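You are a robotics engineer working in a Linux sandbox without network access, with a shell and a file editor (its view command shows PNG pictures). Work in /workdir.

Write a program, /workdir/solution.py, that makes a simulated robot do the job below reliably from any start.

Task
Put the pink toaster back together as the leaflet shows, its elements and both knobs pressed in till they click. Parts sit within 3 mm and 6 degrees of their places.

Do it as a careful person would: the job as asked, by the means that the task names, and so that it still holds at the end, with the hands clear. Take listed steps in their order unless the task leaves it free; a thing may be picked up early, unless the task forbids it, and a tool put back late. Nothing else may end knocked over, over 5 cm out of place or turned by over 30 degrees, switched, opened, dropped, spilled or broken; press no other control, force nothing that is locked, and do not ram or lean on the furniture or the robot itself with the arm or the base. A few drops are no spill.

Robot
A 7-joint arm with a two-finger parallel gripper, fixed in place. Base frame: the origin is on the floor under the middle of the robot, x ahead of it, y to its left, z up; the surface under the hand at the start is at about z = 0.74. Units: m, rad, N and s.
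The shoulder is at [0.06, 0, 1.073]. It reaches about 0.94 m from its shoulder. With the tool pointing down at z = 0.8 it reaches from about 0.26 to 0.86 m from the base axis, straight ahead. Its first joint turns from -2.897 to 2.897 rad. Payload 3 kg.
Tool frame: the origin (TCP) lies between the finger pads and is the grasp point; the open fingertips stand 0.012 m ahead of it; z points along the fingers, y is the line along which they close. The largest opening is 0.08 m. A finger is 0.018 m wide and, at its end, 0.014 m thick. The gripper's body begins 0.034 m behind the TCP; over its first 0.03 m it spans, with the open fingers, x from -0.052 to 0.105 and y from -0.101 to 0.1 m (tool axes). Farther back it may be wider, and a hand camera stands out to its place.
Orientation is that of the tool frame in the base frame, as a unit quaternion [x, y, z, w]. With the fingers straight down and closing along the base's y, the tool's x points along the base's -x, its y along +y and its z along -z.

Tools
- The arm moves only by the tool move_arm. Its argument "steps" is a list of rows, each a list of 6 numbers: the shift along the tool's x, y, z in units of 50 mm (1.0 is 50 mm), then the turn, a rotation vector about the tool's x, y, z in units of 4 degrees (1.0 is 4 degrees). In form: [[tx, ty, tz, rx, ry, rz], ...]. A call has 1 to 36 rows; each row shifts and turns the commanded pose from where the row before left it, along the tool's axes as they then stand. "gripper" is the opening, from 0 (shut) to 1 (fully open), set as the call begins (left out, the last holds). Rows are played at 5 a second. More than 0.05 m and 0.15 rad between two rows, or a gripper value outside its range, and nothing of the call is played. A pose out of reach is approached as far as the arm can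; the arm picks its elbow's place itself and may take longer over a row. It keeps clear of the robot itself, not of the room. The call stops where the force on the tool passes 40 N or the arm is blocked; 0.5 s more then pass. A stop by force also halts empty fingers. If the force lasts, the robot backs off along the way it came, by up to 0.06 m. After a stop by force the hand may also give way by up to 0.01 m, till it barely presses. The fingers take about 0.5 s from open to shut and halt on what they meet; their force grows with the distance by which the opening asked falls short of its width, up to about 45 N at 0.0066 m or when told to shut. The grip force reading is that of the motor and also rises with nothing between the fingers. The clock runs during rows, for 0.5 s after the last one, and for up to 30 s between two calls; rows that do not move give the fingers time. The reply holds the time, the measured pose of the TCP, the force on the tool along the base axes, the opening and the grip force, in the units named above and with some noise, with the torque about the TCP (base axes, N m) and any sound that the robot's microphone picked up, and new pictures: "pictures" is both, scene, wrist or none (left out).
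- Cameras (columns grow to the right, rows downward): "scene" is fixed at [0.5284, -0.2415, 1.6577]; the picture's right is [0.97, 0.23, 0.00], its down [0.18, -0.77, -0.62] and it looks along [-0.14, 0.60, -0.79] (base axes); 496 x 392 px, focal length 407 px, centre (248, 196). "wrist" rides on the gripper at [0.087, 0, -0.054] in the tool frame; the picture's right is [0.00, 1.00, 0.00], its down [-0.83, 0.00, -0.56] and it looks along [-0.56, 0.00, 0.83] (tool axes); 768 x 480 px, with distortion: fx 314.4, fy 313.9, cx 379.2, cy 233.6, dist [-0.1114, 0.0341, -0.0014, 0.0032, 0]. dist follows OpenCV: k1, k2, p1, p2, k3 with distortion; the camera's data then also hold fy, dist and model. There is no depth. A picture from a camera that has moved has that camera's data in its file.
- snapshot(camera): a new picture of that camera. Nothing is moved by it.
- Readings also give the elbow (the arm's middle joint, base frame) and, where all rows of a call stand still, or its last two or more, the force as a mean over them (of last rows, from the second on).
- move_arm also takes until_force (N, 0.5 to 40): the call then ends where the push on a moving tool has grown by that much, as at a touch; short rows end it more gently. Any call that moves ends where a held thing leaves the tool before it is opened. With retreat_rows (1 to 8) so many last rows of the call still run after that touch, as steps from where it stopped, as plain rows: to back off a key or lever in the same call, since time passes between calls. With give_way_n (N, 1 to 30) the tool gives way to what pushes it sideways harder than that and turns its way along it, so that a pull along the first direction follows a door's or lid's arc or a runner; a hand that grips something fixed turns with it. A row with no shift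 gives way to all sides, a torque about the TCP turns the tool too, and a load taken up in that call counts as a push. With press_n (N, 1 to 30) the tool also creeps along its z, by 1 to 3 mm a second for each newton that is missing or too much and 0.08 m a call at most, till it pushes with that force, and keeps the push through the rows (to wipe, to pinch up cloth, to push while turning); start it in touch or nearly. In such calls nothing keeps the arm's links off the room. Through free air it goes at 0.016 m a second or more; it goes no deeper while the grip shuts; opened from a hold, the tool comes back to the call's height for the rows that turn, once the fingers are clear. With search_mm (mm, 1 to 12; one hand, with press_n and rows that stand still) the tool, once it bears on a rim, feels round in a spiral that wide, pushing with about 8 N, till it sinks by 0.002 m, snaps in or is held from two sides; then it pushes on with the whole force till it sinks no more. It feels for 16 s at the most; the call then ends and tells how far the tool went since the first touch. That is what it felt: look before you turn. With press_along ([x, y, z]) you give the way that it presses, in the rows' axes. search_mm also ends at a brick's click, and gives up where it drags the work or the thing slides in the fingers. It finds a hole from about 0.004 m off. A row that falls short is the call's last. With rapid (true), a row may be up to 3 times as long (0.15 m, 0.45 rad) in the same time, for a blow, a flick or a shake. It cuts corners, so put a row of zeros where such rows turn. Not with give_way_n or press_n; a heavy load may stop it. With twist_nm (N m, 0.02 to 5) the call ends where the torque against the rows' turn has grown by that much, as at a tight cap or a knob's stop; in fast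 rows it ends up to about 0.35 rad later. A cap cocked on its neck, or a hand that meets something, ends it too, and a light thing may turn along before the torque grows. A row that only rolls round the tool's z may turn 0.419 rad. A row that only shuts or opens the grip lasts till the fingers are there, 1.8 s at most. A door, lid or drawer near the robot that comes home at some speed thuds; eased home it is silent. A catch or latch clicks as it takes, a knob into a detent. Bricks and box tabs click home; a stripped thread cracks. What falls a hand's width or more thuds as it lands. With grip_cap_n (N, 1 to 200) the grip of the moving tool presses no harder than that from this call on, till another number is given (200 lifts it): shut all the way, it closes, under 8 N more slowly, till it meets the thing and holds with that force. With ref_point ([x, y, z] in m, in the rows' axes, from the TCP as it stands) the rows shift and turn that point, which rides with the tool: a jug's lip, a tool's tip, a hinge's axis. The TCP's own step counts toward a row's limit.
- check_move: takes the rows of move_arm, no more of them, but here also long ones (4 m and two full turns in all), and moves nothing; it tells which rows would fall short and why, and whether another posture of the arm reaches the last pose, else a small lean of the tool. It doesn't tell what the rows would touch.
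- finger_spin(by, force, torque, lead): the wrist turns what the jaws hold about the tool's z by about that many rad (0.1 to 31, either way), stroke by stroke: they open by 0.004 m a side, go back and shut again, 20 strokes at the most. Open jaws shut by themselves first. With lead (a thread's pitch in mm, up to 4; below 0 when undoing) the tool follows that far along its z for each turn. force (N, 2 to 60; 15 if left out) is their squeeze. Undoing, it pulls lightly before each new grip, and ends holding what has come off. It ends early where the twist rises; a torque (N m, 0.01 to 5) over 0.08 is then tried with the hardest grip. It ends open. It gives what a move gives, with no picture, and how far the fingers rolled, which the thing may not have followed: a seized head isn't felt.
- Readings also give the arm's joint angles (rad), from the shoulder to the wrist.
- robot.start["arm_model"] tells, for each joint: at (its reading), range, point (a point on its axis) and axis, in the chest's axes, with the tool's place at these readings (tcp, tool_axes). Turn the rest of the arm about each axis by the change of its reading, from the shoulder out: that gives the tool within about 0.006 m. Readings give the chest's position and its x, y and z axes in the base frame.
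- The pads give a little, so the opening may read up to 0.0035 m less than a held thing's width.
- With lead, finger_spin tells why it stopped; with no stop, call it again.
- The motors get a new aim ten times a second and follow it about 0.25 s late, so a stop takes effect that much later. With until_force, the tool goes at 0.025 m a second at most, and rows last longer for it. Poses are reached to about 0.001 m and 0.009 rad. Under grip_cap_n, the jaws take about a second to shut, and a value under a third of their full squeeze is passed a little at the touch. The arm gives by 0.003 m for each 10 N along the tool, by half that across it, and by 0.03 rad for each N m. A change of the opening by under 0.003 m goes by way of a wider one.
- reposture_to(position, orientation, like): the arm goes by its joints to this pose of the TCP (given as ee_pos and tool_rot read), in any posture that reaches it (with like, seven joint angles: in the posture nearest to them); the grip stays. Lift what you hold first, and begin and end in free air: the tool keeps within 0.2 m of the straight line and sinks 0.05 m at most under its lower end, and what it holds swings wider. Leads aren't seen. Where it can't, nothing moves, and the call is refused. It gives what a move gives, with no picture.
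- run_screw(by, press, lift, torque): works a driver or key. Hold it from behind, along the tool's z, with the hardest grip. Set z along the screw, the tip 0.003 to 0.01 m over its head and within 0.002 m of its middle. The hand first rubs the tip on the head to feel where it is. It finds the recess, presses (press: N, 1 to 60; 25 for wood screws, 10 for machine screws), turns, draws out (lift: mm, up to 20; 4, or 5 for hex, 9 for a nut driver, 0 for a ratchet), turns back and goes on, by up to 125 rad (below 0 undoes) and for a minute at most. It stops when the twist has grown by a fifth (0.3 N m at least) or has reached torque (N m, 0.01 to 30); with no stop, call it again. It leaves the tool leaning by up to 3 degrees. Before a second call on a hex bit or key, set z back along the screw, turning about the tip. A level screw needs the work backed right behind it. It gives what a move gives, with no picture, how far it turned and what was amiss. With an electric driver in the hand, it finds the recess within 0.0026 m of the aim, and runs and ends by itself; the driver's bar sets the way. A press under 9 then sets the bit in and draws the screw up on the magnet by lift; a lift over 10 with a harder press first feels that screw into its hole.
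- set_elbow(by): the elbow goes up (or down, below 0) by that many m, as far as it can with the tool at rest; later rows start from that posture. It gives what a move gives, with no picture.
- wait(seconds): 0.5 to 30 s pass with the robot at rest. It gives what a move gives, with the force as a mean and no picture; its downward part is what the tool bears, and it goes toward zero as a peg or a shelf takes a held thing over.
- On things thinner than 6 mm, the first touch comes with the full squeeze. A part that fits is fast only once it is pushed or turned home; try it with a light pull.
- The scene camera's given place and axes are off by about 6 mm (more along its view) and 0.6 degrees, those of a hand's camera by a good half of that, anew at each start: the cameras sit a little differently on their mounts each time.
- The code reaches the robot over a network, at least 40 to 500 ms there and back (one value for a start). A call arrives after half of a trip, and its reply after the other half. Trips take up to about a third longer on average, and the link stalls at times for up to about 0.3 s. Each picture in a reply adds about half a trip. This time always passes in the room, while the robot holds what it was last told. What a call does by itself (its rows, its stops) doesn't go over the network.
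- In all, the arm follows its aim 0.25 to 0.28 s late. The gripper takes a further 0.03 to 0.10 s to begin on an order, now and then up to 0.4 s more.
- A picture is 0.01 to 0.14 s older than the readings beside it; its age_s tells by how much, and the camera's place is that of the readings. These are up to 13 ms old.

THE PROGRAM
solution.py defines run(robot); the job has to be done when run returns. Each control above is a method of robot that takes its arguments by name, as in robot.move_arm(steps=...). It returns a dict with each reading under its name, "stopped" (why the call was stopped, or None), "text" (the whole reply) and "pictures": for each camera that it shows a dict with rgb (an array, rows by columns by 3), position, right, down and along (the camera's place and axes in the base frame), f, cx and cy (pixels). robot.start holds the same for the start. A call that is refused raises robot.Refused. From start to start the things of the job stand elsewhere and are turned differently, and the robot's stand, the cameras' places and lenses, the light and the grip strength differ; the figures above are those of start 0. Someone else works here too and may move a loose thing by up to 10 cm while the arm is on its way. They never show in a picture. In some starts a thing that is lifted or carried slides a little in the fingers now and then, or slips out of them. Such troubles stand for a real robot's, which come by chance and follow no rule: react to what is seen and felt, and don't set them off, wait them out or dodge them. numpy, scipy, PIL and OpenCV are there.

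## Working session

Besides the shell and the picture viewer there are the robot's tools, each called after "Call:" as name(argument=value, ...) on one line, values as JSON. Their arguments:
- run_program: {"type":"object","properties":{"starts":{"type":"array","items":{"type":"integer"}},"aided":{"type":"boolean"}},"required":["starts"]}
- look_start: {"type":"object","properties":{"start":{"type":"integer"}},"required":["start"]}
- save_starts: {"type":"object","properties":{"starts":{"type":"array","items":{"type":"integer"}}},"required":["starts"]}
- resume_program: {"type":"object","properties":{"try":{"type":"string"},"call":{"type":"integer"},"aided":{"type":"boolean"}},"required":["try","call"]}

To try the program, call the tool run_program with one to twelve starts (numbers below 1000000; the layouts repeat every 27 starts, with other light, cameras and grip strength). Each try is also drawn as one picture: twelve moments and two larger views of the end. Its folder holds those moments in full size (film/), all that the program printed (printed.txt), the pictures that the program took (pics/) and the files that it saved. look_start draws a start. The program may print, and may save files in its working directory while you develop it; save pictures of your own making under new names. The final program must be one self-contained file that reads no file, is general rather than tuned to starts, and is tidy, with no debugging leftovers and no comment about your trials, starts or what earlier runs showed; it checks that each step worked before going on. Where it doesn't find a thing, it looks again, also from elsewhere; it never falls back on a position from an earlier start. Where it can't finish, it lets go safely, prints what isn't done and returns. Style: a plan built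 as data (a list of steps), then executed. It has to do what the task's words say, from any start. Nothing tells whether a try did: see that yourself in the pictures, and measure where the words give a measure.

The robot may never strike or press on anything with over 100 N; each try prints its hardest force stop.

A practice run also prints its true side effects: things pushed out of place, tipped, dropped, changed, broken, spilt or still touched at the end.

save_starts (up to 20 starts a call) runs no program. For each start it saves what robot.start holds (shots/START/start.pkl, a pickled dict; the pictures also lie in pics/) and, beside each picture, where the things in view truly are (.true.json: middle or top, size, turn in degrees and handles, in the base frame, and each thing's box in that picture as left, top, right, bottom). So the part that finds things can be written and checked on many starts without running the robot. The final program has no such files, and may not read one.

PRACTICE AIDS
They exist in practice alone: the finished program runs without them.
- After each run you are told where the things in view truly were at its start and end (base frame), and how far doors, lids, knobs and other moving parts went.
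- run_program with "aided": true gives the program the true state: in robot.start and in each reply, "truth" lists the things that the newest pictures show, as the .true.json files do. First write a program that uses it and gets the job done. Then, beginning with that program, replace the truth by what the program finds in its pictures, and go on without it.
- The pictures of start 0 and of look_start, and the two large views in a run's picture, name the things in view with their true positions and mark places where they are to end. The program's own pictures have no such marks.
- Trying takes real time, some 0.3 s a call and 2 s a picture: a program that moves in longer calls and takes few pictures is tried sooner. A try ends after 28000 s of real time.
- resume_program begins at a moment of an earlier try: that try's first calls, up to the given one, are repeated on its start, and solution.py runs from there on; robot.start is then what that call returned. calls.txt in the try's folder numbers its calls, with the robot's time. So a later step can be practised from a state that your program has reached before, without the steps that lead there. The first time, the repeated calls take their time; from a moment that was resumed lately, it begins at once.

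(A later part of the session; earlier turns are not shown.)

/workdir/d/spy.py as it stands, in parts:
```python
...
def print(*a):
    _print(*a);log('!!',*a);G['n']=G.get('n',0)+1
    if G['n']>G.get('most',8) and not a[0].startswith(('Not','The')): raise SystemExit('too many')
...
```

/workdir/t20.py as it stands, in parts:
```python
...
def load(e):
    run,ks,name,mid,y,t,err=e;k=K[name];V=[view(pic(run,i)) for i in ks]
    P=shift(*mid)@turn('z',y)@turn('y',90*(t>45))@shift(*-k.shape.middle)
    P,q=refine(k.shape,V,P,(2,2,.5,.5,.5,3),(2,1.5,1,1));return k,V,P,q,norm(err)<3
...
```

```bash
cd /workdir && cat lg.sh; sed -n '/STEP lever knob/,$p' runs/027_start530/log.txt | cut -c1-210 | head -70
```

```text
#!/bin/sh
# lg.sh START FROM_STEP [N]
d=$(ls -d runs/*_start$1 | tail -1)
sed -n "/== STEP $2/,\$p" $d/log.txt | grep -v -e 'travel<view' -e 'PIC [0-9]* \(inspect\|is_seated\|cover\)' -e 'FIT inspect' | cut -c1-${W:-190} | head -${3:-200}
== STEP lever knob cpu 147 wall 1567
short row 2, 3 (row 2: joint 5, 6 at its end (1 is at the shoulder); short by 0.055 m and 0.524 rad; another posture
short row 2, 3 (row 2: joint 5, 6 at its end (1 is at the shoulder); short by 0.044 m and 0.244 rad; another posture
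short row 2, 3 (row 2: joint 5, 6 at its end (1 is at the shoulder); short by 0.047 m and 0.611 rad; another posture
short row 2, 3 (row 2: joint 5, 6 at its end (1 is at the shoulder); short by 0.044 m and 0.367 rad; another posture
short row 2, 3, 4 (row 2: joint 5, 6 at its end (1 is at the shoulder); short by 0.011 m and 0.14 rad; another postu
short row 2, 3 (row 2: joint 5, 6 at its end (1 is at the shoulder); short by 0.043 m and 0.541 rad; another posture
short row 2, 3 (row 2: joint 5, 6 at its end (1 is at the shoulder); short by 0.042 m and 0.349 rad; another posture
short row 3, 4 (row 3: joint 5, 6 at its end (1 is at the shoulder); short by 0.04 m and 0.663 rad; another posture
short row 2, 3 (row 2: joint 5, 6 at its end (1 is at the shoulder); short by 0.055 m and 0.524 rad; another posture
short row 2, 3 (row 2: joint 5, 6 at its end (1 is at the shoulder); short by 0.044 m and 0.244 rad; another posture
short row 2, 3 (row 2: joint 5, 6 at its end (1 is at the shoulder); short by 0.047 m and 0.611 rad; another posture
short row 2, 3 (row 2: joint 5, 6 at its end (1 is at the shoulder); short by 0.044 m and 0.367 rad; another posture
short row 2, 3, 4 (row 2: joint 5, 6 at its end (1 is at the shoulder); short by 0.011 m and 0.14 rad; another postu
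short row 2, 3 (row 2: joint 5, 6 at its end (1 is at the shoulder); short by 0.043 m and 0.541 rad; another posture
short row 2, 3 (row 2: joint 5, 6 at its end (1 is at the shoulder); short by 0.042 m and 0.349 rad; another posture
short row 3, 4 (row 3: joint 5, 6 at its end (1 is at the shoulder); short by 0.04 m and 0.663 rad; another posture
FIT inspect 0.00 knob [-57 -187 10] y0 t0 true+[0.1 -0.2 0.6] y-13 t0 d [0. 0. 0.]
INSPECT False knob [-57 -187 10] y0 t0 true+[0.1 -0.2 0.6] y-13 t0
516 t881 travel<view [-9.4 -140.2 194.3] h90 l-24 e[2.4 0.1 0.4] F[0 0 1] w79.7 q[1.9 -0.2 -0.8 2.5 0. 1.1 0.3] b66
517 PIC 101 cover
519 t888 travel<view [7.1 -113.2 190.2] h240 l-9 e[-1. -0.6 0.7] F[0 0 0] w79.7 q[2.1 -0.5 -1. 2.7 -0.8 0.8 -1.7] b31
520 set_elbow t890 [2.1 -0.5 -1. 2.7 -0.8 0.8 -1.7] > [1.5 -0.3 -0.4 2.8 -0.5 0.6 -1.9] dp [0. 0. -0.3]
521 PIC 102 cover
523 t894 travel<view [-153.3 -73. 193.2] h240 l-24 e[0.7 0.5 -0.7] F[-1 0 0] w79.7 q[1.6 0. -0.2 2.5 -0.7 0.6 -1.4] b29
524 PIC 103 cover
SURVEY shell [24 0 95] | element [12 -42 80] | element [12 42 80] | element [12 0 80] | guard [16 -21 68] | guard [16 21 68] | tray [23 -22 19] | dial [-217 -185 9] | spring [102 -21 53] | spring [102 21 53] | 
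!! lever knob: the knob is not where it was
525 t897 recover<complete [-156.2 -73.2 244.3] h240 l-24 e[-2.9 -0.2 1.1] F[1 0 0] w79.7
527 t900 travel<view [-79.4 -204. 98.3] h210 l-24 e[1. -4. -1.4] F[-1 0 0] w79.7 q[1.5 -0. -0. 2.8 -0.8 0.6 -0.7] b27
528 PIC 104 inspect
530 t908 travel<view [-55.6 -184.1 104.8] h60 l-9 e[-0.4 0.1 1.1] F[0 0 0] w79.7 q[1.3 -0.1 -0. 2.8 0.3 0.5 0.8] b27
531 PIC 105 inspect
FIT inspect 0.62 knob [-57 -187 10] y0 t0 true+[0.3 -0.2 0.5] y-13 t0 d [-0.1 0.3 -0.4]
INSPECT True knob [-57 -187 10] y0 t0 true+[0.3 -0.2 0.5] y-13 t0
PLAN knob seat 1 g0 [-62 -188 18] h15 l27 -> [161 -1 103] h165 l27
534 t914 travel<take [-61.5 -187.6 62.4] h16 l27 e[0.6 0.4 -0.4] F[0 0 0] w41.7 q[2.8 0.5 -1.2 2.7 0.1 0.5 2.1] b28
535 set_elbow t915 [2.8 0.5 -1.2 2.7 0.1 0.5 2.1] > [2.8 0.5 -1.2 2.7 0.1 0.5 2.1] dp [0. 0. 0.]
536 PIC 106 verify
SHOWS True 0.71 knob [-57 -187 10] y0 t0 true+[0.3 -0.2 0.5] y-13 t0 d [0.5 0.3 -0.2]
537 t917 take<insert [-61.5 -187.6 62.4] h16 l27 F[0 0 0] w41.7
538 t919 settle<take [-61.2 -186.9 41.2] h15 l27 e[0.9 1.2 -0.6] F[-1 0 0] w41.7
539 t920 settle<take [-62.1 -187.6 41.2] h15 l27 e[0.4 0.9 -0.4] F[0 -1 0] w41.7
540 t922 creep<take [-63.1 -188.5 18.2] h15 l27 e[-0.7 -0.2 0.7] F[0 0 0] w41.7
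541 t924 grip<take [-63.1 -188.3 18.1] h15 l27 F[0 0 0] w24.8
542 t926 take<insert [-64.1 -187.9 37.5] h15 l27 e[-1.3 0.4 -0.3] F[2 0 0] w24.8
544 t929 travel<insert [-63.7 -186. 67.9] h15 l27 e[-225.6 -184.5 -115.4] F[0 0 0] w24.9 q[2.9 0.5 -1.2 2.7 0.1 0.5 2.1] b30 it does not reach that far
545 set_elbow t930 [2.9 0.5 -1.2 2.7 0.1 0.5 2.1] > [2.9 0.5 -1.2 2.7 0.1 0.5 2.1] dp [0.1 0. 0. ]
546 t931 travel<insert [-63.6 -184.6 69. ] h15 l27 e[-225.4 -183. -114.3] F[1 1 1] w24.9 q[2.9 0.5 -1.2 2.7 0.1 0.5 2.1] b30 it does not reach that far
!! lever knob: the arm stopped: it does not reach that far
547 t933 travel<lower [-63.7 -187.7 42.5] h15 l27 e[-0.6 0.6 -0.6] F[0 0 -1] w24.9 q[2.7 0.5 -1.1 2.7 0.1 0.4 2.1] b26
548 set_elbow t934 [2.7 0.5 -1.1 2.7 0.1 0.4 2.1] > [2.7 0.5 -1.1 2.7 0.1 0.4 2.1] dp [-0.1 0.1 0. ]
549 PIC 107 _ch HELD knob [-58 -186 34] y15 t0 true+[-0.8 -0.2 -0.9] y-13 t0
550 t936 creep<lower [-63.2 -187.4 21.5] h15 l27 e[0.1 0.8 -2.4] F[0 -1 0] w24.9
551 t938 creep<lower [-64. -187. 17.5] h15 l27 e[-0.7 0.9 4.3] F[-1 0 0] w24.9 stopped in row 6: TOUCH
552 t940 creep<lower [-63.2 -186.4 17.5] h15 l27 e[0.1 1.5 4.3] F[0 0 -1] w24.9 stopped in row 2: TOUCH
553 t941 let_go<put_back [-63.2 -186.4 17.4] h15 l27 e[-0.1 0.1 -0.1] F[0 0 0] w24.9
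554 t942 grip<let_go [-63.2 -186.4 17.4] h15 l27 F[0 0 0] w33.9
555 t944 let_go<put_back [-63.7 -187.7 56.2] h15 l27 e[-0.5 -1.3 -1.2] F[0 0 0] w33.9
short row 1, 2, 3 (row 1: joint 1, 7 at its end (1 is at the shoulder); short by 0.088 m and 0.0 rad; another postur
short row 1, 2, 3 (row 1: joint 1, 7 at its end (1 is at the shoulder); short by 0.088 m and 0.0 rad; another postur
short row 1, 2, 3 (row 1: joint 1, 7 at its end (1 is at the shoulder); short by 0.088 m and 0.0 rad; another postur
short row 1, 2, 3 (row 1: joint 1, 7 at its end (1 is at the shoulder); short by 0.088 m and 0.0 rad; another postur
short row 1, 2, 3, 4 (row 1: joint 1, 7 at its end (1 is at the shoulder); short by 0.088 m and 0.0 rad; another pos
short row 1, 2, 3 (row 1: joint 1, 7 at its end (1 is at the shoulder); short by 0.088 m and 0.0 rad; another postur
short row 1, 2 (row 1: joint 1, 7 at its end (1 is at the shoulder); short by 0.088 m and 0.0 rad; another posture o
short row 1, 2, 3 (row 1: joint 1, 7 at its end (1 is at the shoulder); short by 0.088 m and 0.0 rad; another postur
short row 1, 2, 3 (row 1: joint 1, 7 at its end (1 is at the shoulder); short by 0.088 m and 0.0 rad; another postur
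short row 1, 2, 3 (row 1: joint 1, 7 at its end (1 is at the shoulder); short by 0.088 m and 0.0 rad; another postur
short row 1, 2, 3 (row 1: joint 1, 7 at its end (1 is at the shoulder); short by 0.088 m and 0.0 rad; another postur
```

```bash
cd /workdir && sed -n '/STEP lever knob/,$p' runs/027_start529/log.txt | cut -c1-210 | head -40; grep -E '^(DROP|!!|END|== STEP)' runs/027_start529/log.txt | cut -c1-200
```

```text
== STEP lever knob cpu 133 wall 2417
577 t1235 travel<view [-139.9 -149.5 97.5] h90 l-24 e[0.2 -1.9 -1.9] F[0 0 0] w80.1 q[1.8 0.6 -0.5 1.8 0.5 1.2 0.3] b62
578 set_elbow t1237 [1.8 0.6 -0.5 1.8 0.5 1.2 0.3] > [1.7 0.6 -0.3 1.8 0.4 1.1 0.4] dp [0.2 0.3 -0.7]
579 PIC 104 inspect
581 t1242 travel<view [-122.8 -182.6 102.1] h150 l6 e[0.2 1.2 0.9] F[0 0 0] w80.1 q[1.7 0.3 -0.1 2.4 0.2 0.4 -0.5] b23
582 PIC 105 inspect
FIT inspect 0.64 knob [-141 -174 10] y-180 t0 true+[0.8 -0.6 0.4] y-95 t0 d [0. 0.3 0.1]
INSPECT True knob [-141 -174 10] y-180 t0 true+[0.8 -0.6 0.4] y-95 t0
PLAN knob seat 1 g0 [-136 -172 18] h210 l27 -> [161 -1 103] h165 l27
585 t1247 travel<take [-135.9 -171. 62.5] h210 l27 e[0.5 0.6 -0.1] F[0 0 0] w41.9 q[1.1 0.5 0.3 2.2 0.7 0.5 -2.1] b24
586 PIC 106 verify
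SHOWS True 0.65 knob [-141 -174 10] y-180 t0 true+[0.8 -0.6 0.4] y-95 t0 d [-0.7 -1.1 -0. ]
587 t1249 take<insert [-136. -171. 62.5] h210 l27 F[0 0 0] w41.9
588 t1251 settle<take [-136.1 -172.2 41.9] h210 l27 e[0.3 -0.6 0.3] F[0 1 0] w41.9
589 t1252 settle<take [-136.1 -172.2 42.1] h210 l27 e[0.5 -0.9 0.4] F[-1 1 0] w41.9
590 t1254 settle<take [-136. -171.3 42.1] h210 l27 e[0.7 -0.2 0.3] F[0 0 0] w41.9
591 t1256 creep<take [-137.3 -170.2 17.6] h210 l27 e[-0.8 1. -0.3] F[0 -1 -1] w41.9
592 t1258 grip<take [-137.2 -170.4 17.3] h210 l27 F[0 0 0] w24.9
593 t1259 take<insert [-136.8 -170.5 38.4] h210 l27 e[0. 0.3 0.7] F[0 -1 0] w24.9
594 t1263 travel<insert [89.7 -42.8 194.2] h176 l27 e[-71.1 -41.6 11.5] F[1 -1 0] w0.0 q[0.9 0.2 0.1 2.2 0.7 0.8 -1.9] b35 stopped in row 13: the held thing left the tool ['thud, thud, thud, thud']
!! lever knob: the knob slipped out of the fingers
595 PIC 107 complete HELD knob [85 -43 187] y176 t0 true+[857.9 710.8 597.5] y64 t88
DROP lever knob knob [85 -43 187] y176 t0 true+[440. -740.3 -925.5] y64 t88 from [-141. -174. -0.]
596 t1265 recover<complete [87.2 -43.5 244.7] h176 l27 e[-2.5 -0.6 0.5] F[-1 0 -1] w0.0
598 t1270 travel<view [144.9 -124. 290.4] h180 l-24 e[-1.6 0.2 0.6] F[1 0 0] w80.1 q[0.9 -0.1 0.2 2.3 -0.4 1.1 -1.1] b64
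599 PIC 108 cover
601 t1275 travel<view [212.8 -256. 246.9] h120 l6 e[-0.7 -1.4 -0.3] F[0 0 0] w80.1 q[0.8 -0.7 0. 2.9 0.1 0.8 -0.6] b46
602 PIC 109 cover
604 t1279 travel<view [-22.6 -226.5 175.2] h90 l6 e[0.3 -1.3 2.2] F[0 0 0] w80.1 q[0.8 -0.1 0.6 2.7 0.1 0.5 0.6] b29
605 PIC 110 cover
607 t1285 travel<view [-128.7 -142.3 173.8] h180 l-49 e[-0.9 -0.5 0.8] F[0 0 0] w80.1 q[1.2 0.7 0.6 1.6 -0.8 1.8 -0.4] b94
608 set_elbow t1286 [1.2 0.7 0.6 1.6 -0.8 1.8 -0.4] > [1.4 0.6 0.3 1.6 -0.6 1.7 -0.5] dp [-0.2 0. 0.1]
609 PIC 111 cover
611 t1292 travel<view [249.6 80.6 278.6] h210 l-9 e[1.5 0.3 0.8] F[0 1 0] w80.1 q[0.6 0.4 0.2 1.7 -0.2 1. -2. ] b57
612 PIC 112 cover
614 t1296 travel<view [36.6 28.1 264.9] h210 l-49 e[-0.4 1. -2. ] F[0 0 0] w80.1 q[1.1 0.4 0.2 1.8 -1. 1.2 -1.1] b52
615 PIC 113 cover
617 t1301 travel<view [146.6 82.4 247.9] h180 l6 e[-0.7 -1. 0.7] F[0 0 0] w80.1 q[0.6 0.4 0.3 1.7 -0. 1. -1.5] b59
618 PIC 114 cover
620 t1308 travel<view [37.4 -146.4 278.8] h180 l-9 e[-0.7 -0.7 1.4] F[0 0 0] w80.1 q[0.8 -0.1 0.4 2.3 -0.1 1. -1.1] b59
== STEP back spring cpu 72 wall 265
== STEP front spring cpu 75 wall 360
== STEP carriage cpu 78 wall 453
== STEP back guard cpu 80 wall 549
== STEP front guard cpu 83 wall 643
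== STEP middle element cpu 86 wall 740
== STEP back element cpu 90 wall 828
== STEP front element cpu 93 wall 909
!! front element: the element slipped out of the fingers
DROP front element element [269 -126 95] y94 t1 true+[10.1 60.3 -36.7] y90 t19 from [280. -12. 0.]
!! front element: the element does not go in
!! front element: the fingers met something beside the element
!! front element: the element does not go in
== STEP shell cpu 122 wall 2147
== STEP crumb tray cpu 125 wall 2229
== STEP lever knob cpu 133 wall 2417
!! lever knob: the knob slipped out of the fingers
DROP lever knob knob [85 -43 187] y176 t0 true+[440. -740.3 -925.5] y64 t88 from [-141. -174. -0.]
!! lever knob: no knob is to be seen
END cpu 250 wall 3302 MB 632
```

```bash
cd /workdir && grep -B12 'STEP lever knob' runs/027_start530/log.txt | cut -c1-200; grep -E '^BASE' runs/027_start530/log.txt;  for s in 539 519 534 538; do tail -9 runs/027_start$s/log.txt | grep -E 'SHOWS|view' | cut -c1-150; done; python3 -c "
import pickle,numpy as np
M=pickle.load(open('shots/0/start.pkl','rb'))['arm_model'];print(M['range'])"; sed -n '/^class Relief/,$p' p/b_shapes.py
```

```text
488 t848 settle<feed [23.9 -194.7 24.5] h90 l-0 e[0.5 0.8 0.9] F[0 -1 -2] w35.8
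489 t849 settle<feed [23.2 -195.5 24.5] h90 l-0 e[-0. 0.2 0.6] F[0 0 -1] w35.8
490 t851 creep<advance [24.5 -185.8 25.5] h90 l-0 e[1.2 0.5 1.4] F[0 0 -1] w35.8
491 t856 creep<advance [24.8 -115.9 24.7] h90 l-0 e[1.2 -0.4 0.2] F[0 0 -1] w35.8
492 t857 let_go<insert [24.7 -115.8 24.5] h90 l-0 e[-0.1 0.1 -0.2] F[0 0 -1] w35.8
493 t858 grip<let_go [24.7 -115.8 24.5] h90 l-0 F[0 0 0] w44.8
494 t860 let_go<insert [25. -156.2 24.5] h90 l-0 e[0.3 -0.4 -0.1] F[0 0 0] w44.8
495 t864 push_home<<genexpr> [23.5 -147.3 24. ] h90 l21 e[0.1 0.4 0. ] F[0 0 0] w0.0
496 t868 creep<push_home [24.1 -98.6 25.3] h90 l21 e[0.6 -3. 1.3] F[-1 -4 0] w0.0
497 t870 push_home<<genexpr> [23.4 -138.9 25.3] h90 l21 e[-0.7 -0.3 0. ] F[1 0 0] w0.0
498 PIC 100 is_seated
SHOWS True 0.48 tray [23 -22 19] y0 t0 true+[0.9 1.8 -0.7] y0 t0 d [0.5 0.3 0.5]
== STEP lever knob cpu 147 wall 1567
BASE [313.5 431.8 751.7][-45. 0. 0.] mount [2.2 -3. -5.8][-0.2 0.1 0. ] 6
579 t896 travel<view [172.8 -9.2 187.3] h150 l6 e[0.1 0.6 0.5] F[0 0 0] w79.8 q[0.5 0.2 -0.4 2.2 0.3 0.7 -1.1] b39
SHOWS True 0.51 knob [156 0 95] y165 t0 true+[-1.2 0. 0.4] y60 t2 d [-1. -0.1 -0.3]
SHOWS True 0.34 dial [-111 -22 39] y0 t0 true+[0.4 -0.3 0.4] y-61 t0 d [0.3 -0.1 -0. ]
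520 t902 travel<view [151.3 -1.3 189. ] h180 l-9 e[-0.7 -1.2 0.2] F[0 0 0] w79.7 q[0. 0.3 0.1 2.1 -0.3 0.8 -1.2] b47
SHOWS True 0.49 knob [156 0 95] y165 t0 true+[-1.3 1.6 0.7] y55 t2 d [-1. 1.2 -0.5]
SHOWS True 0.35 dial [-111 -22 39] y0 t0 true+[0.3 1.4 0.7] y-60 t0 d [0.3 0.1 -0. ]
490 t897 travel<view [180. 13.7 186.2] h30 l-24 e[0.4 0.5 1.7] F[0 0 0] w79.8 q[0.7 0.8 -0. 1.3 0.4 1.4 0.8] b79
493 t904 travel<view [152.1 1.1 188.6] h180 l-9 e[0. 0.7 -0. ] F[0 0 0] w79.8 q[0.7 0.6 0.2 1.6 -0.3 1. -1.3] b56
SHOWS True 0.51 knob [156 0 95] y165 t0 true+[-0.9 0.1 0.1] y48 t2 d [-1.1 0.3 -0.5]
SHOWS True 0.41 dial [-111 -22 39] y15 t0 true+[0.5 -0.2 0.1] y-29 t0 d [0.4 -0.5 -0. ]
497 t783 travel<view [152. -0.6 189.3] h180 l-9 e[-0.5 -0.7 0.5] F[0 0 0] w79.6 q[1.2 0.3 -0.2 2. -0.1 0.8 -1.3] b48
SHOWS True 0.38 knob [156 0 95] y165 t0 true+[-1.1 0. 0.2] y-29 t2 d [-1. 0.1 -0.1]
SHOWS True 0.46 dial [-111 -22 39] y30 t0 true+[0.3 -0.2 0.2] y-35 t0 d [0. 0.3 0. ]
[[-2.86234, 2.86234], [-1.72788, 1.72788], [-2.86234, 2.86234], [0.10472, 3.03687], [-2.86234, 2.86234], [-0.57596, 3.12414], [-3.64774, 2.07694]]
class Relief:
    """Maps of the table: how high the uppermost thing is, how high any is close by, and how far off the nearest is.

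    What hangs above the ceiling is left out.
    """
    CORNER, CELL, SIZE = np.array([-720, -420]), 3, np.array([480, 260])

    def __init__(self, things, ceiling=np.inf):
        self.heights = np.full(self.SIZE[::-1], -BOARD_HEIGHT, np.float32)
        solids = [apply(pose, corners_of(solid)) for shape, pose in things for solid in shape.solids]
        for corners in sorted(solids, key=lambda corners: corners[:, 2].max()):
            if corners[:, 2].min() < ceiling:
                cv2.fillConvexPoly(self.heights, cv2.convexHull(self.cells(corners)), corners[:, 2].max())
        self.close_by = cv2.dilate(self.heights, cv2.getStructuringElement(cv2.MORPH_ELLIPSE, (11, 11)))
        self.room = self.CELL * cv2.distanceTransform((self.heights < 1).astype(np.uint8), cv2.DIST_L2, 5)

    def cells(self, points):
        return np.rint((points[:, :2] - self.CORNER) / self.CELL).clip(0, self.SIZE - 1).astype(np.int32)

    def at(self, points):
        """The index of the points into the maps."""
        return tuple(self.cells(points).T[::-1])

    def levels(self, area):
        """The heights of the surfaces in an area that a small part could stay on."""
        (x0, y0), (x1, y1) = self.cells(np.reshape(area, (2, 2)).T)
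        heights, counts = np.unique(self.heights[y0:y1, x0:x1].round(), return_counts=True)
        return heights[(counts > 40) & (abs(heights) < 170)].tolist()
```

```bash
cd /workdir && sed -n '/STEP front element/,/STEP shell/p' runs/027_start529/log.txt | grep -v -E 'PIC [0-9]+ (inspect|cover)|travel<view|set_elbow|^short|FIT inspect|settle<' | cut -c1-170 | head -120
```

```text
== STEP front element cpu 93 wall 909
INSPECT True element [275 -12 49] y90 t7 true+[-0.1 -0.1 -0.2] y90 t7
PLAN element seat 1 g0 [270 -12 92] h90 l0 -> [12 -42 123] h180 l0
277 t513 travel<take [269.5 -12.3 138.9] h90 l0 e[-0.3 -0.2 1.4] F[0 0 0] w16.0 q[1. 0.3 -0.3 2.1 0.2 0.7 -0.2] b39
278 PIC 54 verify
SHOWS True 0.29 element [275 -12 49] y90 t7 true+[-0.1 -0.1 -0.2] y90 t7 d [-0.1 -0.6 -0. ]
279 t515 take<insert [269.4 -12.3 138.8] h90 l0 F[0 0 0] w16.0
283 t521 creep<take [270.1 -12.2 92.6] h90 l-0 e[-0.1 -0.2 -0.4] F[-1 -1 0] w16.0
284 t523 take<insert [280.4 -11.8 93.1] h90 l-0 e[0.7 0.3 0.1] F[0 0 -1] w16.0
285 t524 grip<take [280.3 -11.9 93.1] h90 l-0 F[0 0 0] w2.7
286 t526 take<insert [278.9 -12.2 112.2] h90 l-0 e[-1.1 -0.3 -0.9] F[0 0 0] w2.7
287 t529 travel<insert [268.6 -126.4 138.3] h94 l1 e[257.2 -84.4 -76.7] F[-3 0 0] w0.2 q[1. 0.1 -0.3 2.5 0. 0.5 -0.2] b31 stopped in row 8: the held thing left the tool
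!! front element: the element slipped out of the fingers
288 PIC 55 complete HELD element [269 -126 95] y94 t1 true+[-59.1 -14. 37.3] y90 t19
DROP front element element [269 -126 95] y94 t1 true+[10.1 60.3 -36.7] y90 t19 from [280. -12. 0.]
289 t531 recover<complete [271.2 -126.5 189.2] h93 l0 e[2.5 -0.1 0.9] F[1 0 -1] w0.2
SURVEY shell [-311 6 65] | element [12 0 80] | element [12 42 80] | guard [16 -21 68] | guard [16 21 68] | carriage [64 0 80] | tray [-333 -132 9] | knob [-12 -177 10] | 
INSPECT True element [278 -55 38] y90 t6 true+[0.6 -10.4 20.4] y90 t19
PLAN element seat 1 g0 [278 -51 81] h90 l-6 -> [12 -42 123] h180 l0
310 t568 travel<take [279. -49.8 126.7] h90 l-5 e[1. 1.4 0.8] F[0 0 0] w15.6 q[0.9 0.3 -0.2 2.2 0.1 0.7 -0.2] b42
311 PIC 62 verify
SHOWS True 0.45 element [278 -55 38] y90 t6 true+[0.6 -10.4 20.4] y90 t19 d [0.4 0.6 0. ]
312 t570 take<insert [279.1 -49.9 126.8] h90 l-5 F[0 0 0] w15.6
314 t574 creep<take [278.1 -51.6 82.8] h90 l-5 e[0. -0.3 2. ] F[1 0 5] w15.6
315 t575 take<insert [278.4 -52.2 82.9] h90 l-5 e[0.4 -1. 2. ] F[0 1 2] w15.6
316 t576 grip<take [278.2 -51.9 82.9] h90 l-6 F[0 0 3] w2.7
317 t578 take<insert [277.7 -51.3 101.1] h90 l-5 e[-0.3 -0.2 0.2] F[0 0 0] w2.7
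318 t585 travel<insert [12.3 -42.3 217.2] h180 l0 e[-0.3 -0.3 0.4] F[0 0 0] w2.7 q[1.1 0.2 0.1 2.1 -0. 0.9 -1.2] b50
319 PIC 63 _ch HELD element [11 -42 172] y180 t0 true+[20.5 0. -17.2] y180 t17
322 t592 creep<advance [12.6 -42.1 139.6] h180 l-0 e[0. -0.6 1.7] F[0 0 -1] w2.7
328 t602 creep<advance [10.2 -41. 120.2] h180 l-0 e[-2.5 0.4 1.8] F[-1 -1 5] w2.7
329 t619 feel_for_opening<press_in [8.6 -41.3 118.1] h177 l1 F[2 -1 8] w2.7 [[-0.0013, 0.0007, -0.002]]
330 t621 creep<advance [8.8 -41.6 118.2] h177 l1 e[0.2 -0.4 -0.6] F[1 0 0] w2.7 stopped in row 1: TOUCH
331 t622 creep<advance [7.6 -41.6 117.9] h177 l0 e[-1. -0.3 -0.9] F[2 -1 2] w2.7
332 t639 feel_for_opening<press_in [7.7 -41.4 117.5] h175 l0 F[2 -1 8] w2.7 [[0.0001, 0.0001, -0.0003]]
333 t640 creep<advance [7.8 -41.4 117.6] h175 l0 e[0.1 -0.1 -1.2] F[-2 -2 6] w2.7
334 t658 feel_for_opening<press_in [7.3 -43.3 117.6] h173 l-0 F[1 -1 8] w2.7 [[-0.0016, -0.0013, -0.0002]]
335 t658 creep<advance [7.3 -43.6 117.8] h173 l0 e[-0. -0.3 -1. ] F[-1 0 5] w2.7
336 t662 insert<work_toward [8.5 -44.3 212.3] h173 l-0 e[1.1 -0.7 -4.5] F[0 -1 0] w2.7
337 t664 travel<insert [12.1 -42.6 213.4] h180 l-0 e[-0.5 -0.6 -3.4] F[0 0 -1] w2.7 q[1. 0.2 0.1 2.1 -0. 0.9 -1.2] b50
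338 PIC 64 _ch HELD element [11 -43 168] y180 t0 true+[23.4 -0.3 -19.9] y180 t13
341 t671 creep<advance [13.3 -42.1 137.2] h180 l-0 e[0.9 -0.6 -1.9] F[0 0 0] w2.7
343 t676 creep<advance [12.3 -42.1 120.5] h180 l0 e[-0.6 -0.1 0.9] F[0 -1 -1] w2.7
344 t693 feel_for_opening<press_in [12.4 -43.7 117.6] h178 l0 F[1 -1 8] w2.7 [[-0.0011, -0.0016, -0.0002]]
345 t695 creep<advance [12.8 -44. 117.9] h178 l0 e[0.4 -0.4 -0.9] F[-1 0 2] w2.7 stopped in row 1: TOUCH
346 t696 creep<advance [13. -44. 118.1] h178 l0 e[0.6 -0.3 -0.7] F[-3 0 2] w2.7
347 t713 feel_for_opening<press_in [12.1 -41.9 117.8] h179 l0 F[0 -1 8] w2.7 [[0.0006, 0.0019, 0.0]]
348 t714 creep<advance [12.2 -41.9 117.8] h178 l0 e[0.1 0.1 -1. ] F[2 -2 5] w2.7
349 t732 feel_for_opening<press_in [13.5 -42.8 117.7] h178 l0 F[1 -1 8] w2.7 [[0.0001, -0.0015, -0.0003]]
350 t733 creep<advance [13. -42.7 117.9] h179 l0 e[-0.5 0.1 -0.9] F[4 -2 8] w2.7
351 t736 insert<work_toward [11.4 -42.7 212.4] h179 l0 e[-1.6 0. -4.4] F[0 -1 -1] w2.7
!! front element: the element does not go in
352 t742 travel<lower [277.3 -50.1 103.7] h91 l-6 e[-0.8 1.8 -4.2] F[0 0 -1] w2.7 q[0.8 0.4 -0.1 2.2 0. 0.7 -0.1] b41
353 PIC 65 _ch HELD element [277 -54 59] y91 t6 true+[23.3 -0.3 -19.2] y91 t7
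354 t744 creep<lower [276. -49.4 86.2] h90 l-6 e[-1.9 1.9 -1.4] F[0 0 -1] w2.7
355 t746 creep<lower [276.7 -48.9 82.1] h90 l-6 e[-0.6 1.9 4.9] F[0 -1 2] w2.7 stopped in row 6: TOUCH
356 t748 creep<lower [276.7 -49.4 82.1] h90 l-6 e[-0.6 1.3 4.9] F[0 1 0] w2.7 stopped in row 4: TOUCH
357 t750 let_go<put_back [276.6 -49.4 82.1] h90 l-6 e[-0.1 0.1 0. ] F[0 0 0] w2.7
358 t751 grip<let_go [276.6 -49.4 82.2] h90 l-6 F[0 0 0] w11.7
359 t753 let_go<put_back [276.3 -49.9 122.7] h90 l-6 e[-0.4 -0.5 0.6] F[1 0 0] w11.7
362 PIC 66 follow_base
365 PIC 67 follow_base
INSPECT True element [277 -59 31] y90 t9 true+[-0.3 -21.4 23.4] y90 t15
PLAN element seat 1 g0 [276 -52 74] h90 l-9 -> [12 -42 123] h180 l0
374 t778 travel<take [275.2 -52.9 116.2] h90 l-9 e[-1.3 -0.5 -2.4] F[0 0 0] w16.0 q[0.7 0.3 -0. 2.2 -0. 0.8 -0.1] b46
375 PIC 70 verify
SHOWS True 0.47 element [277 -59 31] y90 t9 true+[-0.3 -21.4 23.4] y90 t15 d [-0.6 0.1 0.1]
376 t780 take<insert [275.2 -52.9 116.3] h90 l-9 F[0 0 0] w16.0
379 t785 creep<take [276.8 -51.2 86.9] h89 l-9 e[0.6 1.2 13.3] F[0 0 3] w16.0 stopped in row 6: TOUCH
380 t786 creep<take [276. -50.6 86.7] h90 l-9 e[-0.1 1.7 13.1] F[0 0 1] w16.0 stopped in row 3: TOUCH
!! front element: the fingers met something beside the element
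381 t788 recover<complete [276.3 -52. 137.2] h90 l-9 e[0.2 -1.3 0.5] F[0 -1 0] w16.0
INSPECT True element [277 -82 37] y90 t7 true+[-0.5 0.9 16.9] y90 t15
PLAN element seat 1 g0 [276 -76 80] h90 l-7 -> [12 -42 123] h180 l0
390 t804 travel<take [277. -76.2 124.5] h90 l-8 e[0.5 -0.2 -0.8] F[0 0 0] w15.8 q[0.7 0.3 0. 2.3 -0. 0.8 -0.1] b43
391 PIC 73 verify
SHOWS True 0.41 element [277 -82 37] y90 t7 true+[-0.5 0.9 16.9] y90 t15 d [0.4 -0.4 -0.2]
392 t806 take<insert [277. -76.3 124.5] h90 l-8 F[0 0 0] w15.8
396 t812 creep<take [276.5 -76. 81. ] h90 l-8 e[-0.3 -0.2 0.6] F[1 0 0] w15.8
397 t814 take<insert [277.6 -75.8 80.1] h90 l-7 e[-0.2 0.1 -0.2] F[0 -1 0] w15.8
398 t815 grip<take [277.6 -75.8 80.1] h90 l-7 F[0 0 0] w2.6
399 t817 take<insert [277.2 -76.1 99.8] h90 l-7 e[-0.5 -0.2 -0.4] F[0 0 0] w2.6
400 t823 travel<insert [12.6 -42.9 216.6] h180 l0 e[1.1 -0.9 1.8] F[0 0 -1] w2.6 q[0.8 0.2 0.3 2.1 -0.1 0.9 -1.1] b49
401 PIC 74 _ch HELD element [13 -43 173] y180 t0 true+[2.3 -0.4 -15.7] y180 t22
403 t829 creep<advance [11.2 -42.2 134.9] h180 l-0 e[-0.3 -0.3 -0.3] F[0 0 0] w2.6
405 t834 creep<advance [10.7 -41.5 124.2] h180 l-0 e[-0.8 0.6 7.5] F[0 0 0] w2.6 stopped in row 11: TOUCH
406 t836 creep<advance [11. -41.8 123.4] h180 l0 e[-0.5 0.3 6.7] F[-1 0 1] w2.6 stopped in row 6: TOUCH
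407 t840 feel_for_opening<press_in [7.6 -42.1 118.3] h180 l-1 F[-1 0 8] w2.6 stopped in row 10: it sank and bears again, or is held from two sides [[-0.0023, 0.0014, -0.0
408 t841 creep<advance [7.6 -42. 118. ] h180 l-2 e[0.1 0.1 1.2] F[1 0 4] w2.6
409 t858 feel_for_opening<press_in [10. -45.5 117.4] h180 l-1 F[1 -1 8] w2.6 [[-0.0005, -0.0042, -0.0003]]
410 t860 creep<advance [10. -45.4 117.4] h180 l-1 e[0. 0.1 0.6] F[-2 1 7] w2.6
411 t877 feel_for_opening<press_in [11.5 -49.3 117.6] h176 l-2 F[1 0 8] w2.6 [[-0.002, -0.004, 0.0]]
412 t878 creep<advance [11.7 -49.3 117.6] h176 l-1 e[0.1 -0. 0.8] F[-2 0 7] w2.6
413 t881 insert<work_toward [12.9 -49.5 210.5] h176 l-2 e[1.2 -0.2 -4.3] F[1 -1 0] w2.6
414 t883 travel<insert [12.2 -42.8 211.6] h180 l-0 e[0.7 -0.8 -3.2] F[0 0 -1] w2.6 q[0.8 0.2 0.3 2.1 -0.1 0.9 -1.1] b49
415 PIC 75 _ch HELD element [13 -43 168] y180 t0 true+[5.2 -0.4 -16.7] y180 t16
418 t891 creep<advance [11.2 -42.8 136. ] h180 l-0 e[0.1 -1. -1.2] F[0 0 0] w2.6
421 t897 creep<advance [10.7 -41.9 118.6] h180 l-0 e[-0.2 -0.2 1.4] F[0 0 2] w2.6
422 t914 feel_for_opening<press_in [12.9 -43.3 117.8] h178 l0 F[0 -1 8] w2.6 [[0.0001, -0.003, -0.0005]]
423 t915 creep<advance [12.5 -42.6 117.6] h177 l0 e[-0.4 0.7 0.8] F[1 0 11] w2.6
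424 t932 feel_for_opening<press_in [12.8 -45.7 117.6] h176 l1 F[0 -1 8] w2.6 [[-0.0019, -0.0023, 0.0002]]
425 t933 creep<advance [12.5 -45.6 117.7] h175 l1 e[-0.3 0.1 0.9] F[-1 -2 7] w2.6
426 t950 feel_for_opening<press_in [12.6 -46.2 117.8] h175 l2 F[-1 -1 8] w2.6 [[-0.0006, -0.0004, 0.0001]]
427 t951 creep<advance [12.4 -45.8 117.8] h174 l2 e[-0.1 0.4 1. ] F[1 -1 7] w2.6
428 t955 insert<work_toward [13.5 -47.3 212.3] h173 l2 e[1.1 -1.5 -2.5] F[0 0 0] w2.6
!! front element: the element does not go in
429 t960 travel<lower [278.4 -77.9 101.3] h90 l-8 e[0.6 -2. -3.8] F[0 0 -1] w2.6 q[0.6 0.3 0.1 2.3 -0.1 0.7 -0. ] b40
430 PIC 76 _ch HELD element [278 -84 58] y90 t8 true+[5.8 -0.4 -18. ] y90 t6
431 t963 creep<lower [278.7 -78.1 82.8] h90 l-8 e[0.7 -1.7 -2.2] F[1 1 1] w2.6
432 t966 creep<lower [278.2 -78.1 76.4] h90 l-8 e[-0. -1.1 2.1] F[1 1 0] w2.6 stopped in row 7: TOUCH
433 t967 creep<lower [278.4 -76.3 75.3] h90 l-8 e[0.2 0.6 1. ] F[0 0 7] w2.6
434 t968 let_go<put_back [278.4 -76.3 75.3] h90 l-8 e[0. 0. 0.] F[0 0 3] w2.6
435 t970 grip<let_go [278.2 -76.2 74.3] h90 l-8 F[0 0 0] w12.0
436 t972 let_go<put_back [278.7 -77.2 115.3] h90 l-8 e[0.4 -0.9 0.3] F[0 0 0] w12.0
439 PIC 77 follow_base
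442 PIC 78 follow_base
INSPECT True element [278 -81 47] y90 t1 true+[0.9 -0.6 1.9] y90 t0
PLAN element seat 1 g0 [278 -81 91] h90 l1 -> [12 -42 123] h180 l0
451 t998 travel<take [277. -80.3 135.1] h90 l1 e[-0.8 0.9 -0.5] F[0 0 0] w16.1 q[0.5 0.2 0.2 2.4 -0.1 0.6 -0. ] b33
452 PIC 81 verify
```

View /workdir/runs/027_start539/film.png

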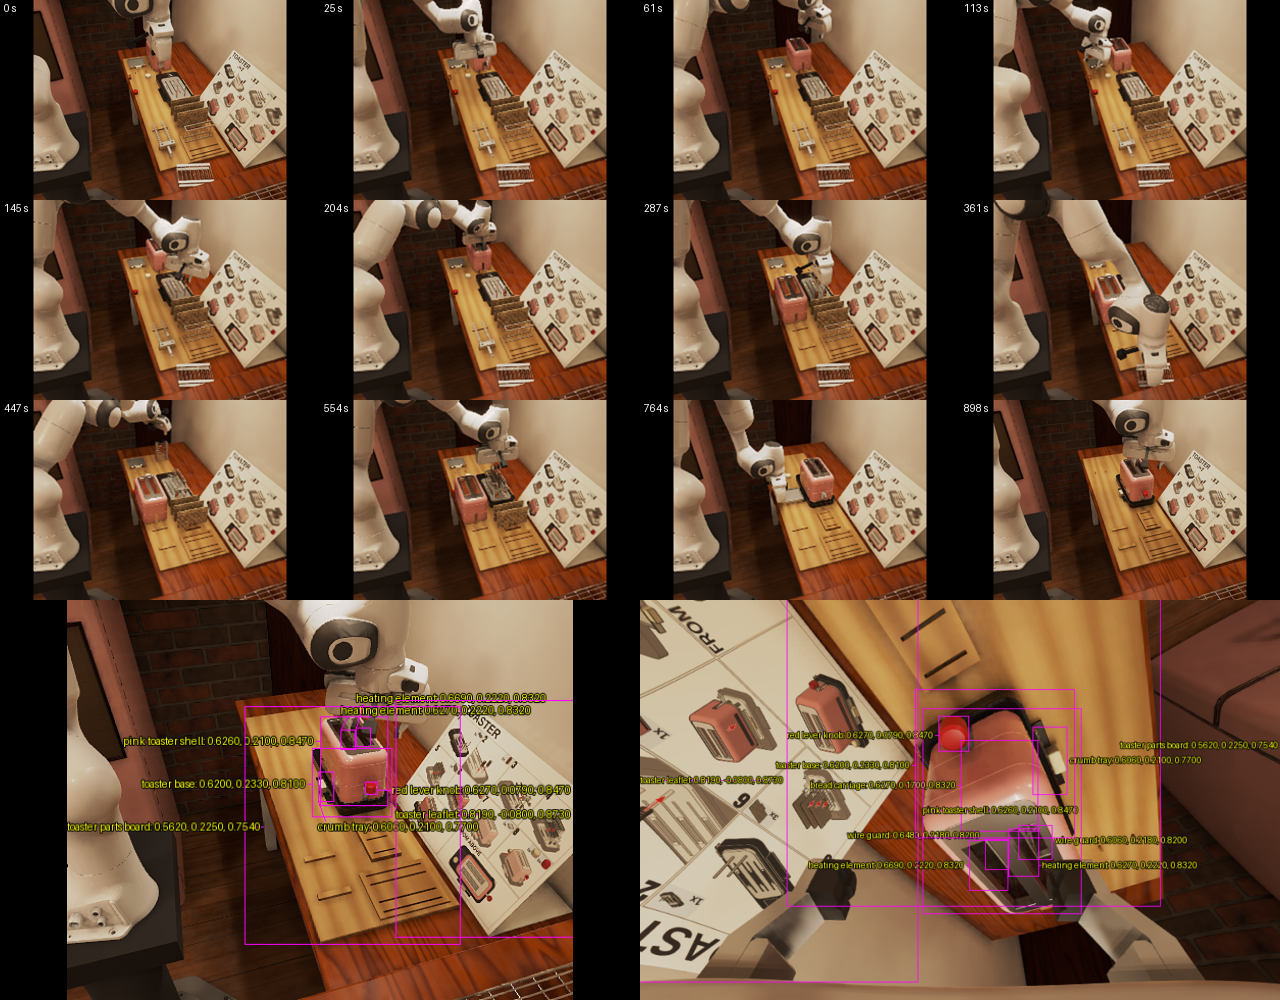

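```bash
cd /workdir && cat dv.py | head -60; cat t36.py; sed -n '/^ELEMENT = /,/^SHELL/p' p/b_shapes.py; grep -E 'PIC (5[5-9]|6[0-9]|7[0-3]) ' runs/027_start529/log.txt | cut -c1-40 | tr '\n' ';'
```

```text
"dev helpers; loads the program's parts"
import glob,pickle,json,time,sys,os
for f in sorted(glob.glob('/workdir/p/*.py')): exec(compile(open(f).read(),f,'exec'))
from vw import L,grid,zoom
import tab
np.set_printoptions(suppress=True,linewidth=200,precision=2)
def rgb(view): return (np.exp(view.image)-20).clip(0,255).astype(np.uint8)
def overlay(view,items,k=2,box=None,flip=True,size=None,window=1.):
    "items: (shape,pose); green = matched samples, red = not"
    im=rgb(view)*(.6+.4*view.usable[...,None]);im=im.astype(np.uint8)
    if box is None:
        if size:
            c=view.project(apply(items[0][1],items[0][0].middle));box=[int(c[0]-size[0]/2),int(c[1]-size[1]/2),int(c[0]+size[0]/2),int(c[1]+size[1]/2)]
        else: box=[0,0,im.shape[1],im.shape[0]]
    M=np.array([[k,0,-box[0]*k+(k-1)/2],[0,k,-box[1]*k+(k-1)/2]],float)
    im=cv2.warpAffine(im,M,(int((box[2]-box[0])*k),int((box[3]-box[1])*k)),flags=cv2.INTER_CUBIC)
    for sh,P in items:
        own,pl,st=match(view,sh,P,window)
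        if not len(own): continue
        d=misfit(inv(view.pose)@P,own,pl)[0];uv=view.project(apply(P,own))@M[:,:2].T+M[:,2]
        for (u,v),e,s in zip(uv,d,st): cv2.circle(im,(int(u*16),int(v*16)),16,(0,255,0) if abs(e)<.8 and s>.3 else (0,160,255) if s>.3 and abs(e)<2 else (255,0,255),-1,cv2.LINE_AA,4)
    return np.ascontiguousarray(im[::-1,::-1]) if flip else im
def pr(P):
    return '%s rv%s'%(P[:3,3].round(1),Rotation.from_matrix(P[:3,:3]).as_euler('ZYX',degrees=True).round(1))
def trueB(th):
    "B frame from truth (base frame, mm)"
    tr=[t for t in th if 'crumb' in t['name']][0];y=tr['yaw']-90
    return shift(tr['centre'][0]*1e3,tr['centre'][1]*1e3,752)@turn('z',y)@shift(334,132.2,0)
def oldview(n,B=None,mount=np.eye(4)):
    p=L(n);C=camera_pose(p);v=View(p,C@mount if B is None else inv(B)@C@mount)
    W=p['W'].copy();W[:3,3]*=1e3;T=p['T'].copy()
    if abs(T[:3,3]).max()<2: T[:3,3]*=1e3
    v.hand=W@T if B is None else inv(B)@W@T
    return v.without([(fingers(round(p.get('width',.08)*1e3)),v.hand)],7)
W2=shift(627.4,233,752)@turn('z',-90)
def folder(run): return sorted(glob.glob(f'/workdir/runs/*_start{run}' if isinstance(run,int) else f'/workdir/runs/{run}*'))[-1]
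def pic(run,k):
    p=L(folder(run)+'/v%03d'%k);p['rgb']=cv2.imdecode(p['png'],1);return p
def pics(run): return [pic(run,k+1) for k in range(len(glob.glob(folder(run)+'/v*.pkl')))]
def view(p,frame=None,mount=None):
    frame=p['frame'] if frame is None else frame;mount=p['mount'] if mount is None else mount
    v=View(p,inv(frame)@camera_pose(p)@mount);v.hand=inv(frame)@p['hand'];return v.without([(fingers(round(p['opening'])),v.hand)],7)
def rawray(p,C,uv):
    K=np.array([[p['f'],0,p['cx']],[0,p['fy'],p['cy']],[0,0,1.]])
    x=cv2.undistortPointsIter(np.array(uv,float).reshape(-1,1,2),K,np.array(p['dist'],float),None,None,(3,50,1e-9)).ravel()
    return unit(C[:3,:3]@[*x,1])
def tri(obs):
    A=np.zeros((3,3));b=np.zeros(3)
    for c,d in obs: M=np.eye(3)-np.outer(d,d);A+=M;b+=M@c
    X=np.linalg.solve(A,b);return X,[round(float(norm(np.cross(X-c,d))),1) for c,d in obs]
from t12 import *
for s in map(int,sys.argv[1:]):
    for step in ('middle element','back element','front element'):
        P=[p for p in pics(s) if p['step']==step and p['tag']=='inspect'][:2]
        if len(P)<2: continue
        arm,b,g,pl=fake(P[0]);V=[view(p) for p in P]
        if not b.loose(ELEMENTS): continue
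        e=min(b.loose(ELEMENTS),key=lambda p:norm(p.middle));t=time.time()
        Q,q=b.fit(ELEMENTS,V,e.pose,e);T=min(((c-apply(Q,ELEMENT.middle),y,tl) for c,y,tl,z in tr_in(P[1],'element')),key=lambda a:norm(a[0]))
        print(s,step[:5],'%.2f'%q,pr(Q),T[0].round(1),'y%.0f t%s'%T[1:],'%.1fs'%(time.time()-t))
ELEMENT = Shape(
    'element', [box(-70, 70, -1.5, 1.5, 15, 99), box(-24, 24, -1.5, 1.5, 0, 15)],
    [*loop(-69.7, 69.7, -1.5, 1.5, 99.3, 1),
     *(s for k, y in itertools.product((-1, 1), (-1.5, 1.5))
       for a, b in (((69.7, 99), (69.7, 15)), ((24, 15), (24, 0)), ((24, 0), (0, 0)))
       for s in line((k * a[0], y, a[1]), (k * b[0], y, b[1]))),
     *(s for z, face, k in itertools.product(np.linspace(22.8, 78.8, 9), (-1, 1), (-1, 1))
       for s in line(*((x * k * face, 1.3 * face, z + 1.3 * k) for x in (68, -68)), 1, spacing=17))])

SHELL = Shape(
288 PIC 55 complete HELD element [269 -1;292 PIC 56 cover;295 PIC 57 cover;298 PIC 58 cover;301 PIC 59 cover;304 PIC 60 inspect;307 PIC 61 inspect;311 PIC 62 verify;319 PIC 63 _ch HELD element [11 -42 172];338 PIC 64 _ch HELD element [11 -43 168];353 PIC 65 _ch HELD element [277 -54 59];362 PIC 66 follow_base;365 PIC 67 follow_base;368 PIC 68 inspect;371 PIC 69 inspect;375 PIC 70 verify;384 PIC 71 inspect;387 PIC 72 inspect;391 PIC 73 verify;
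```

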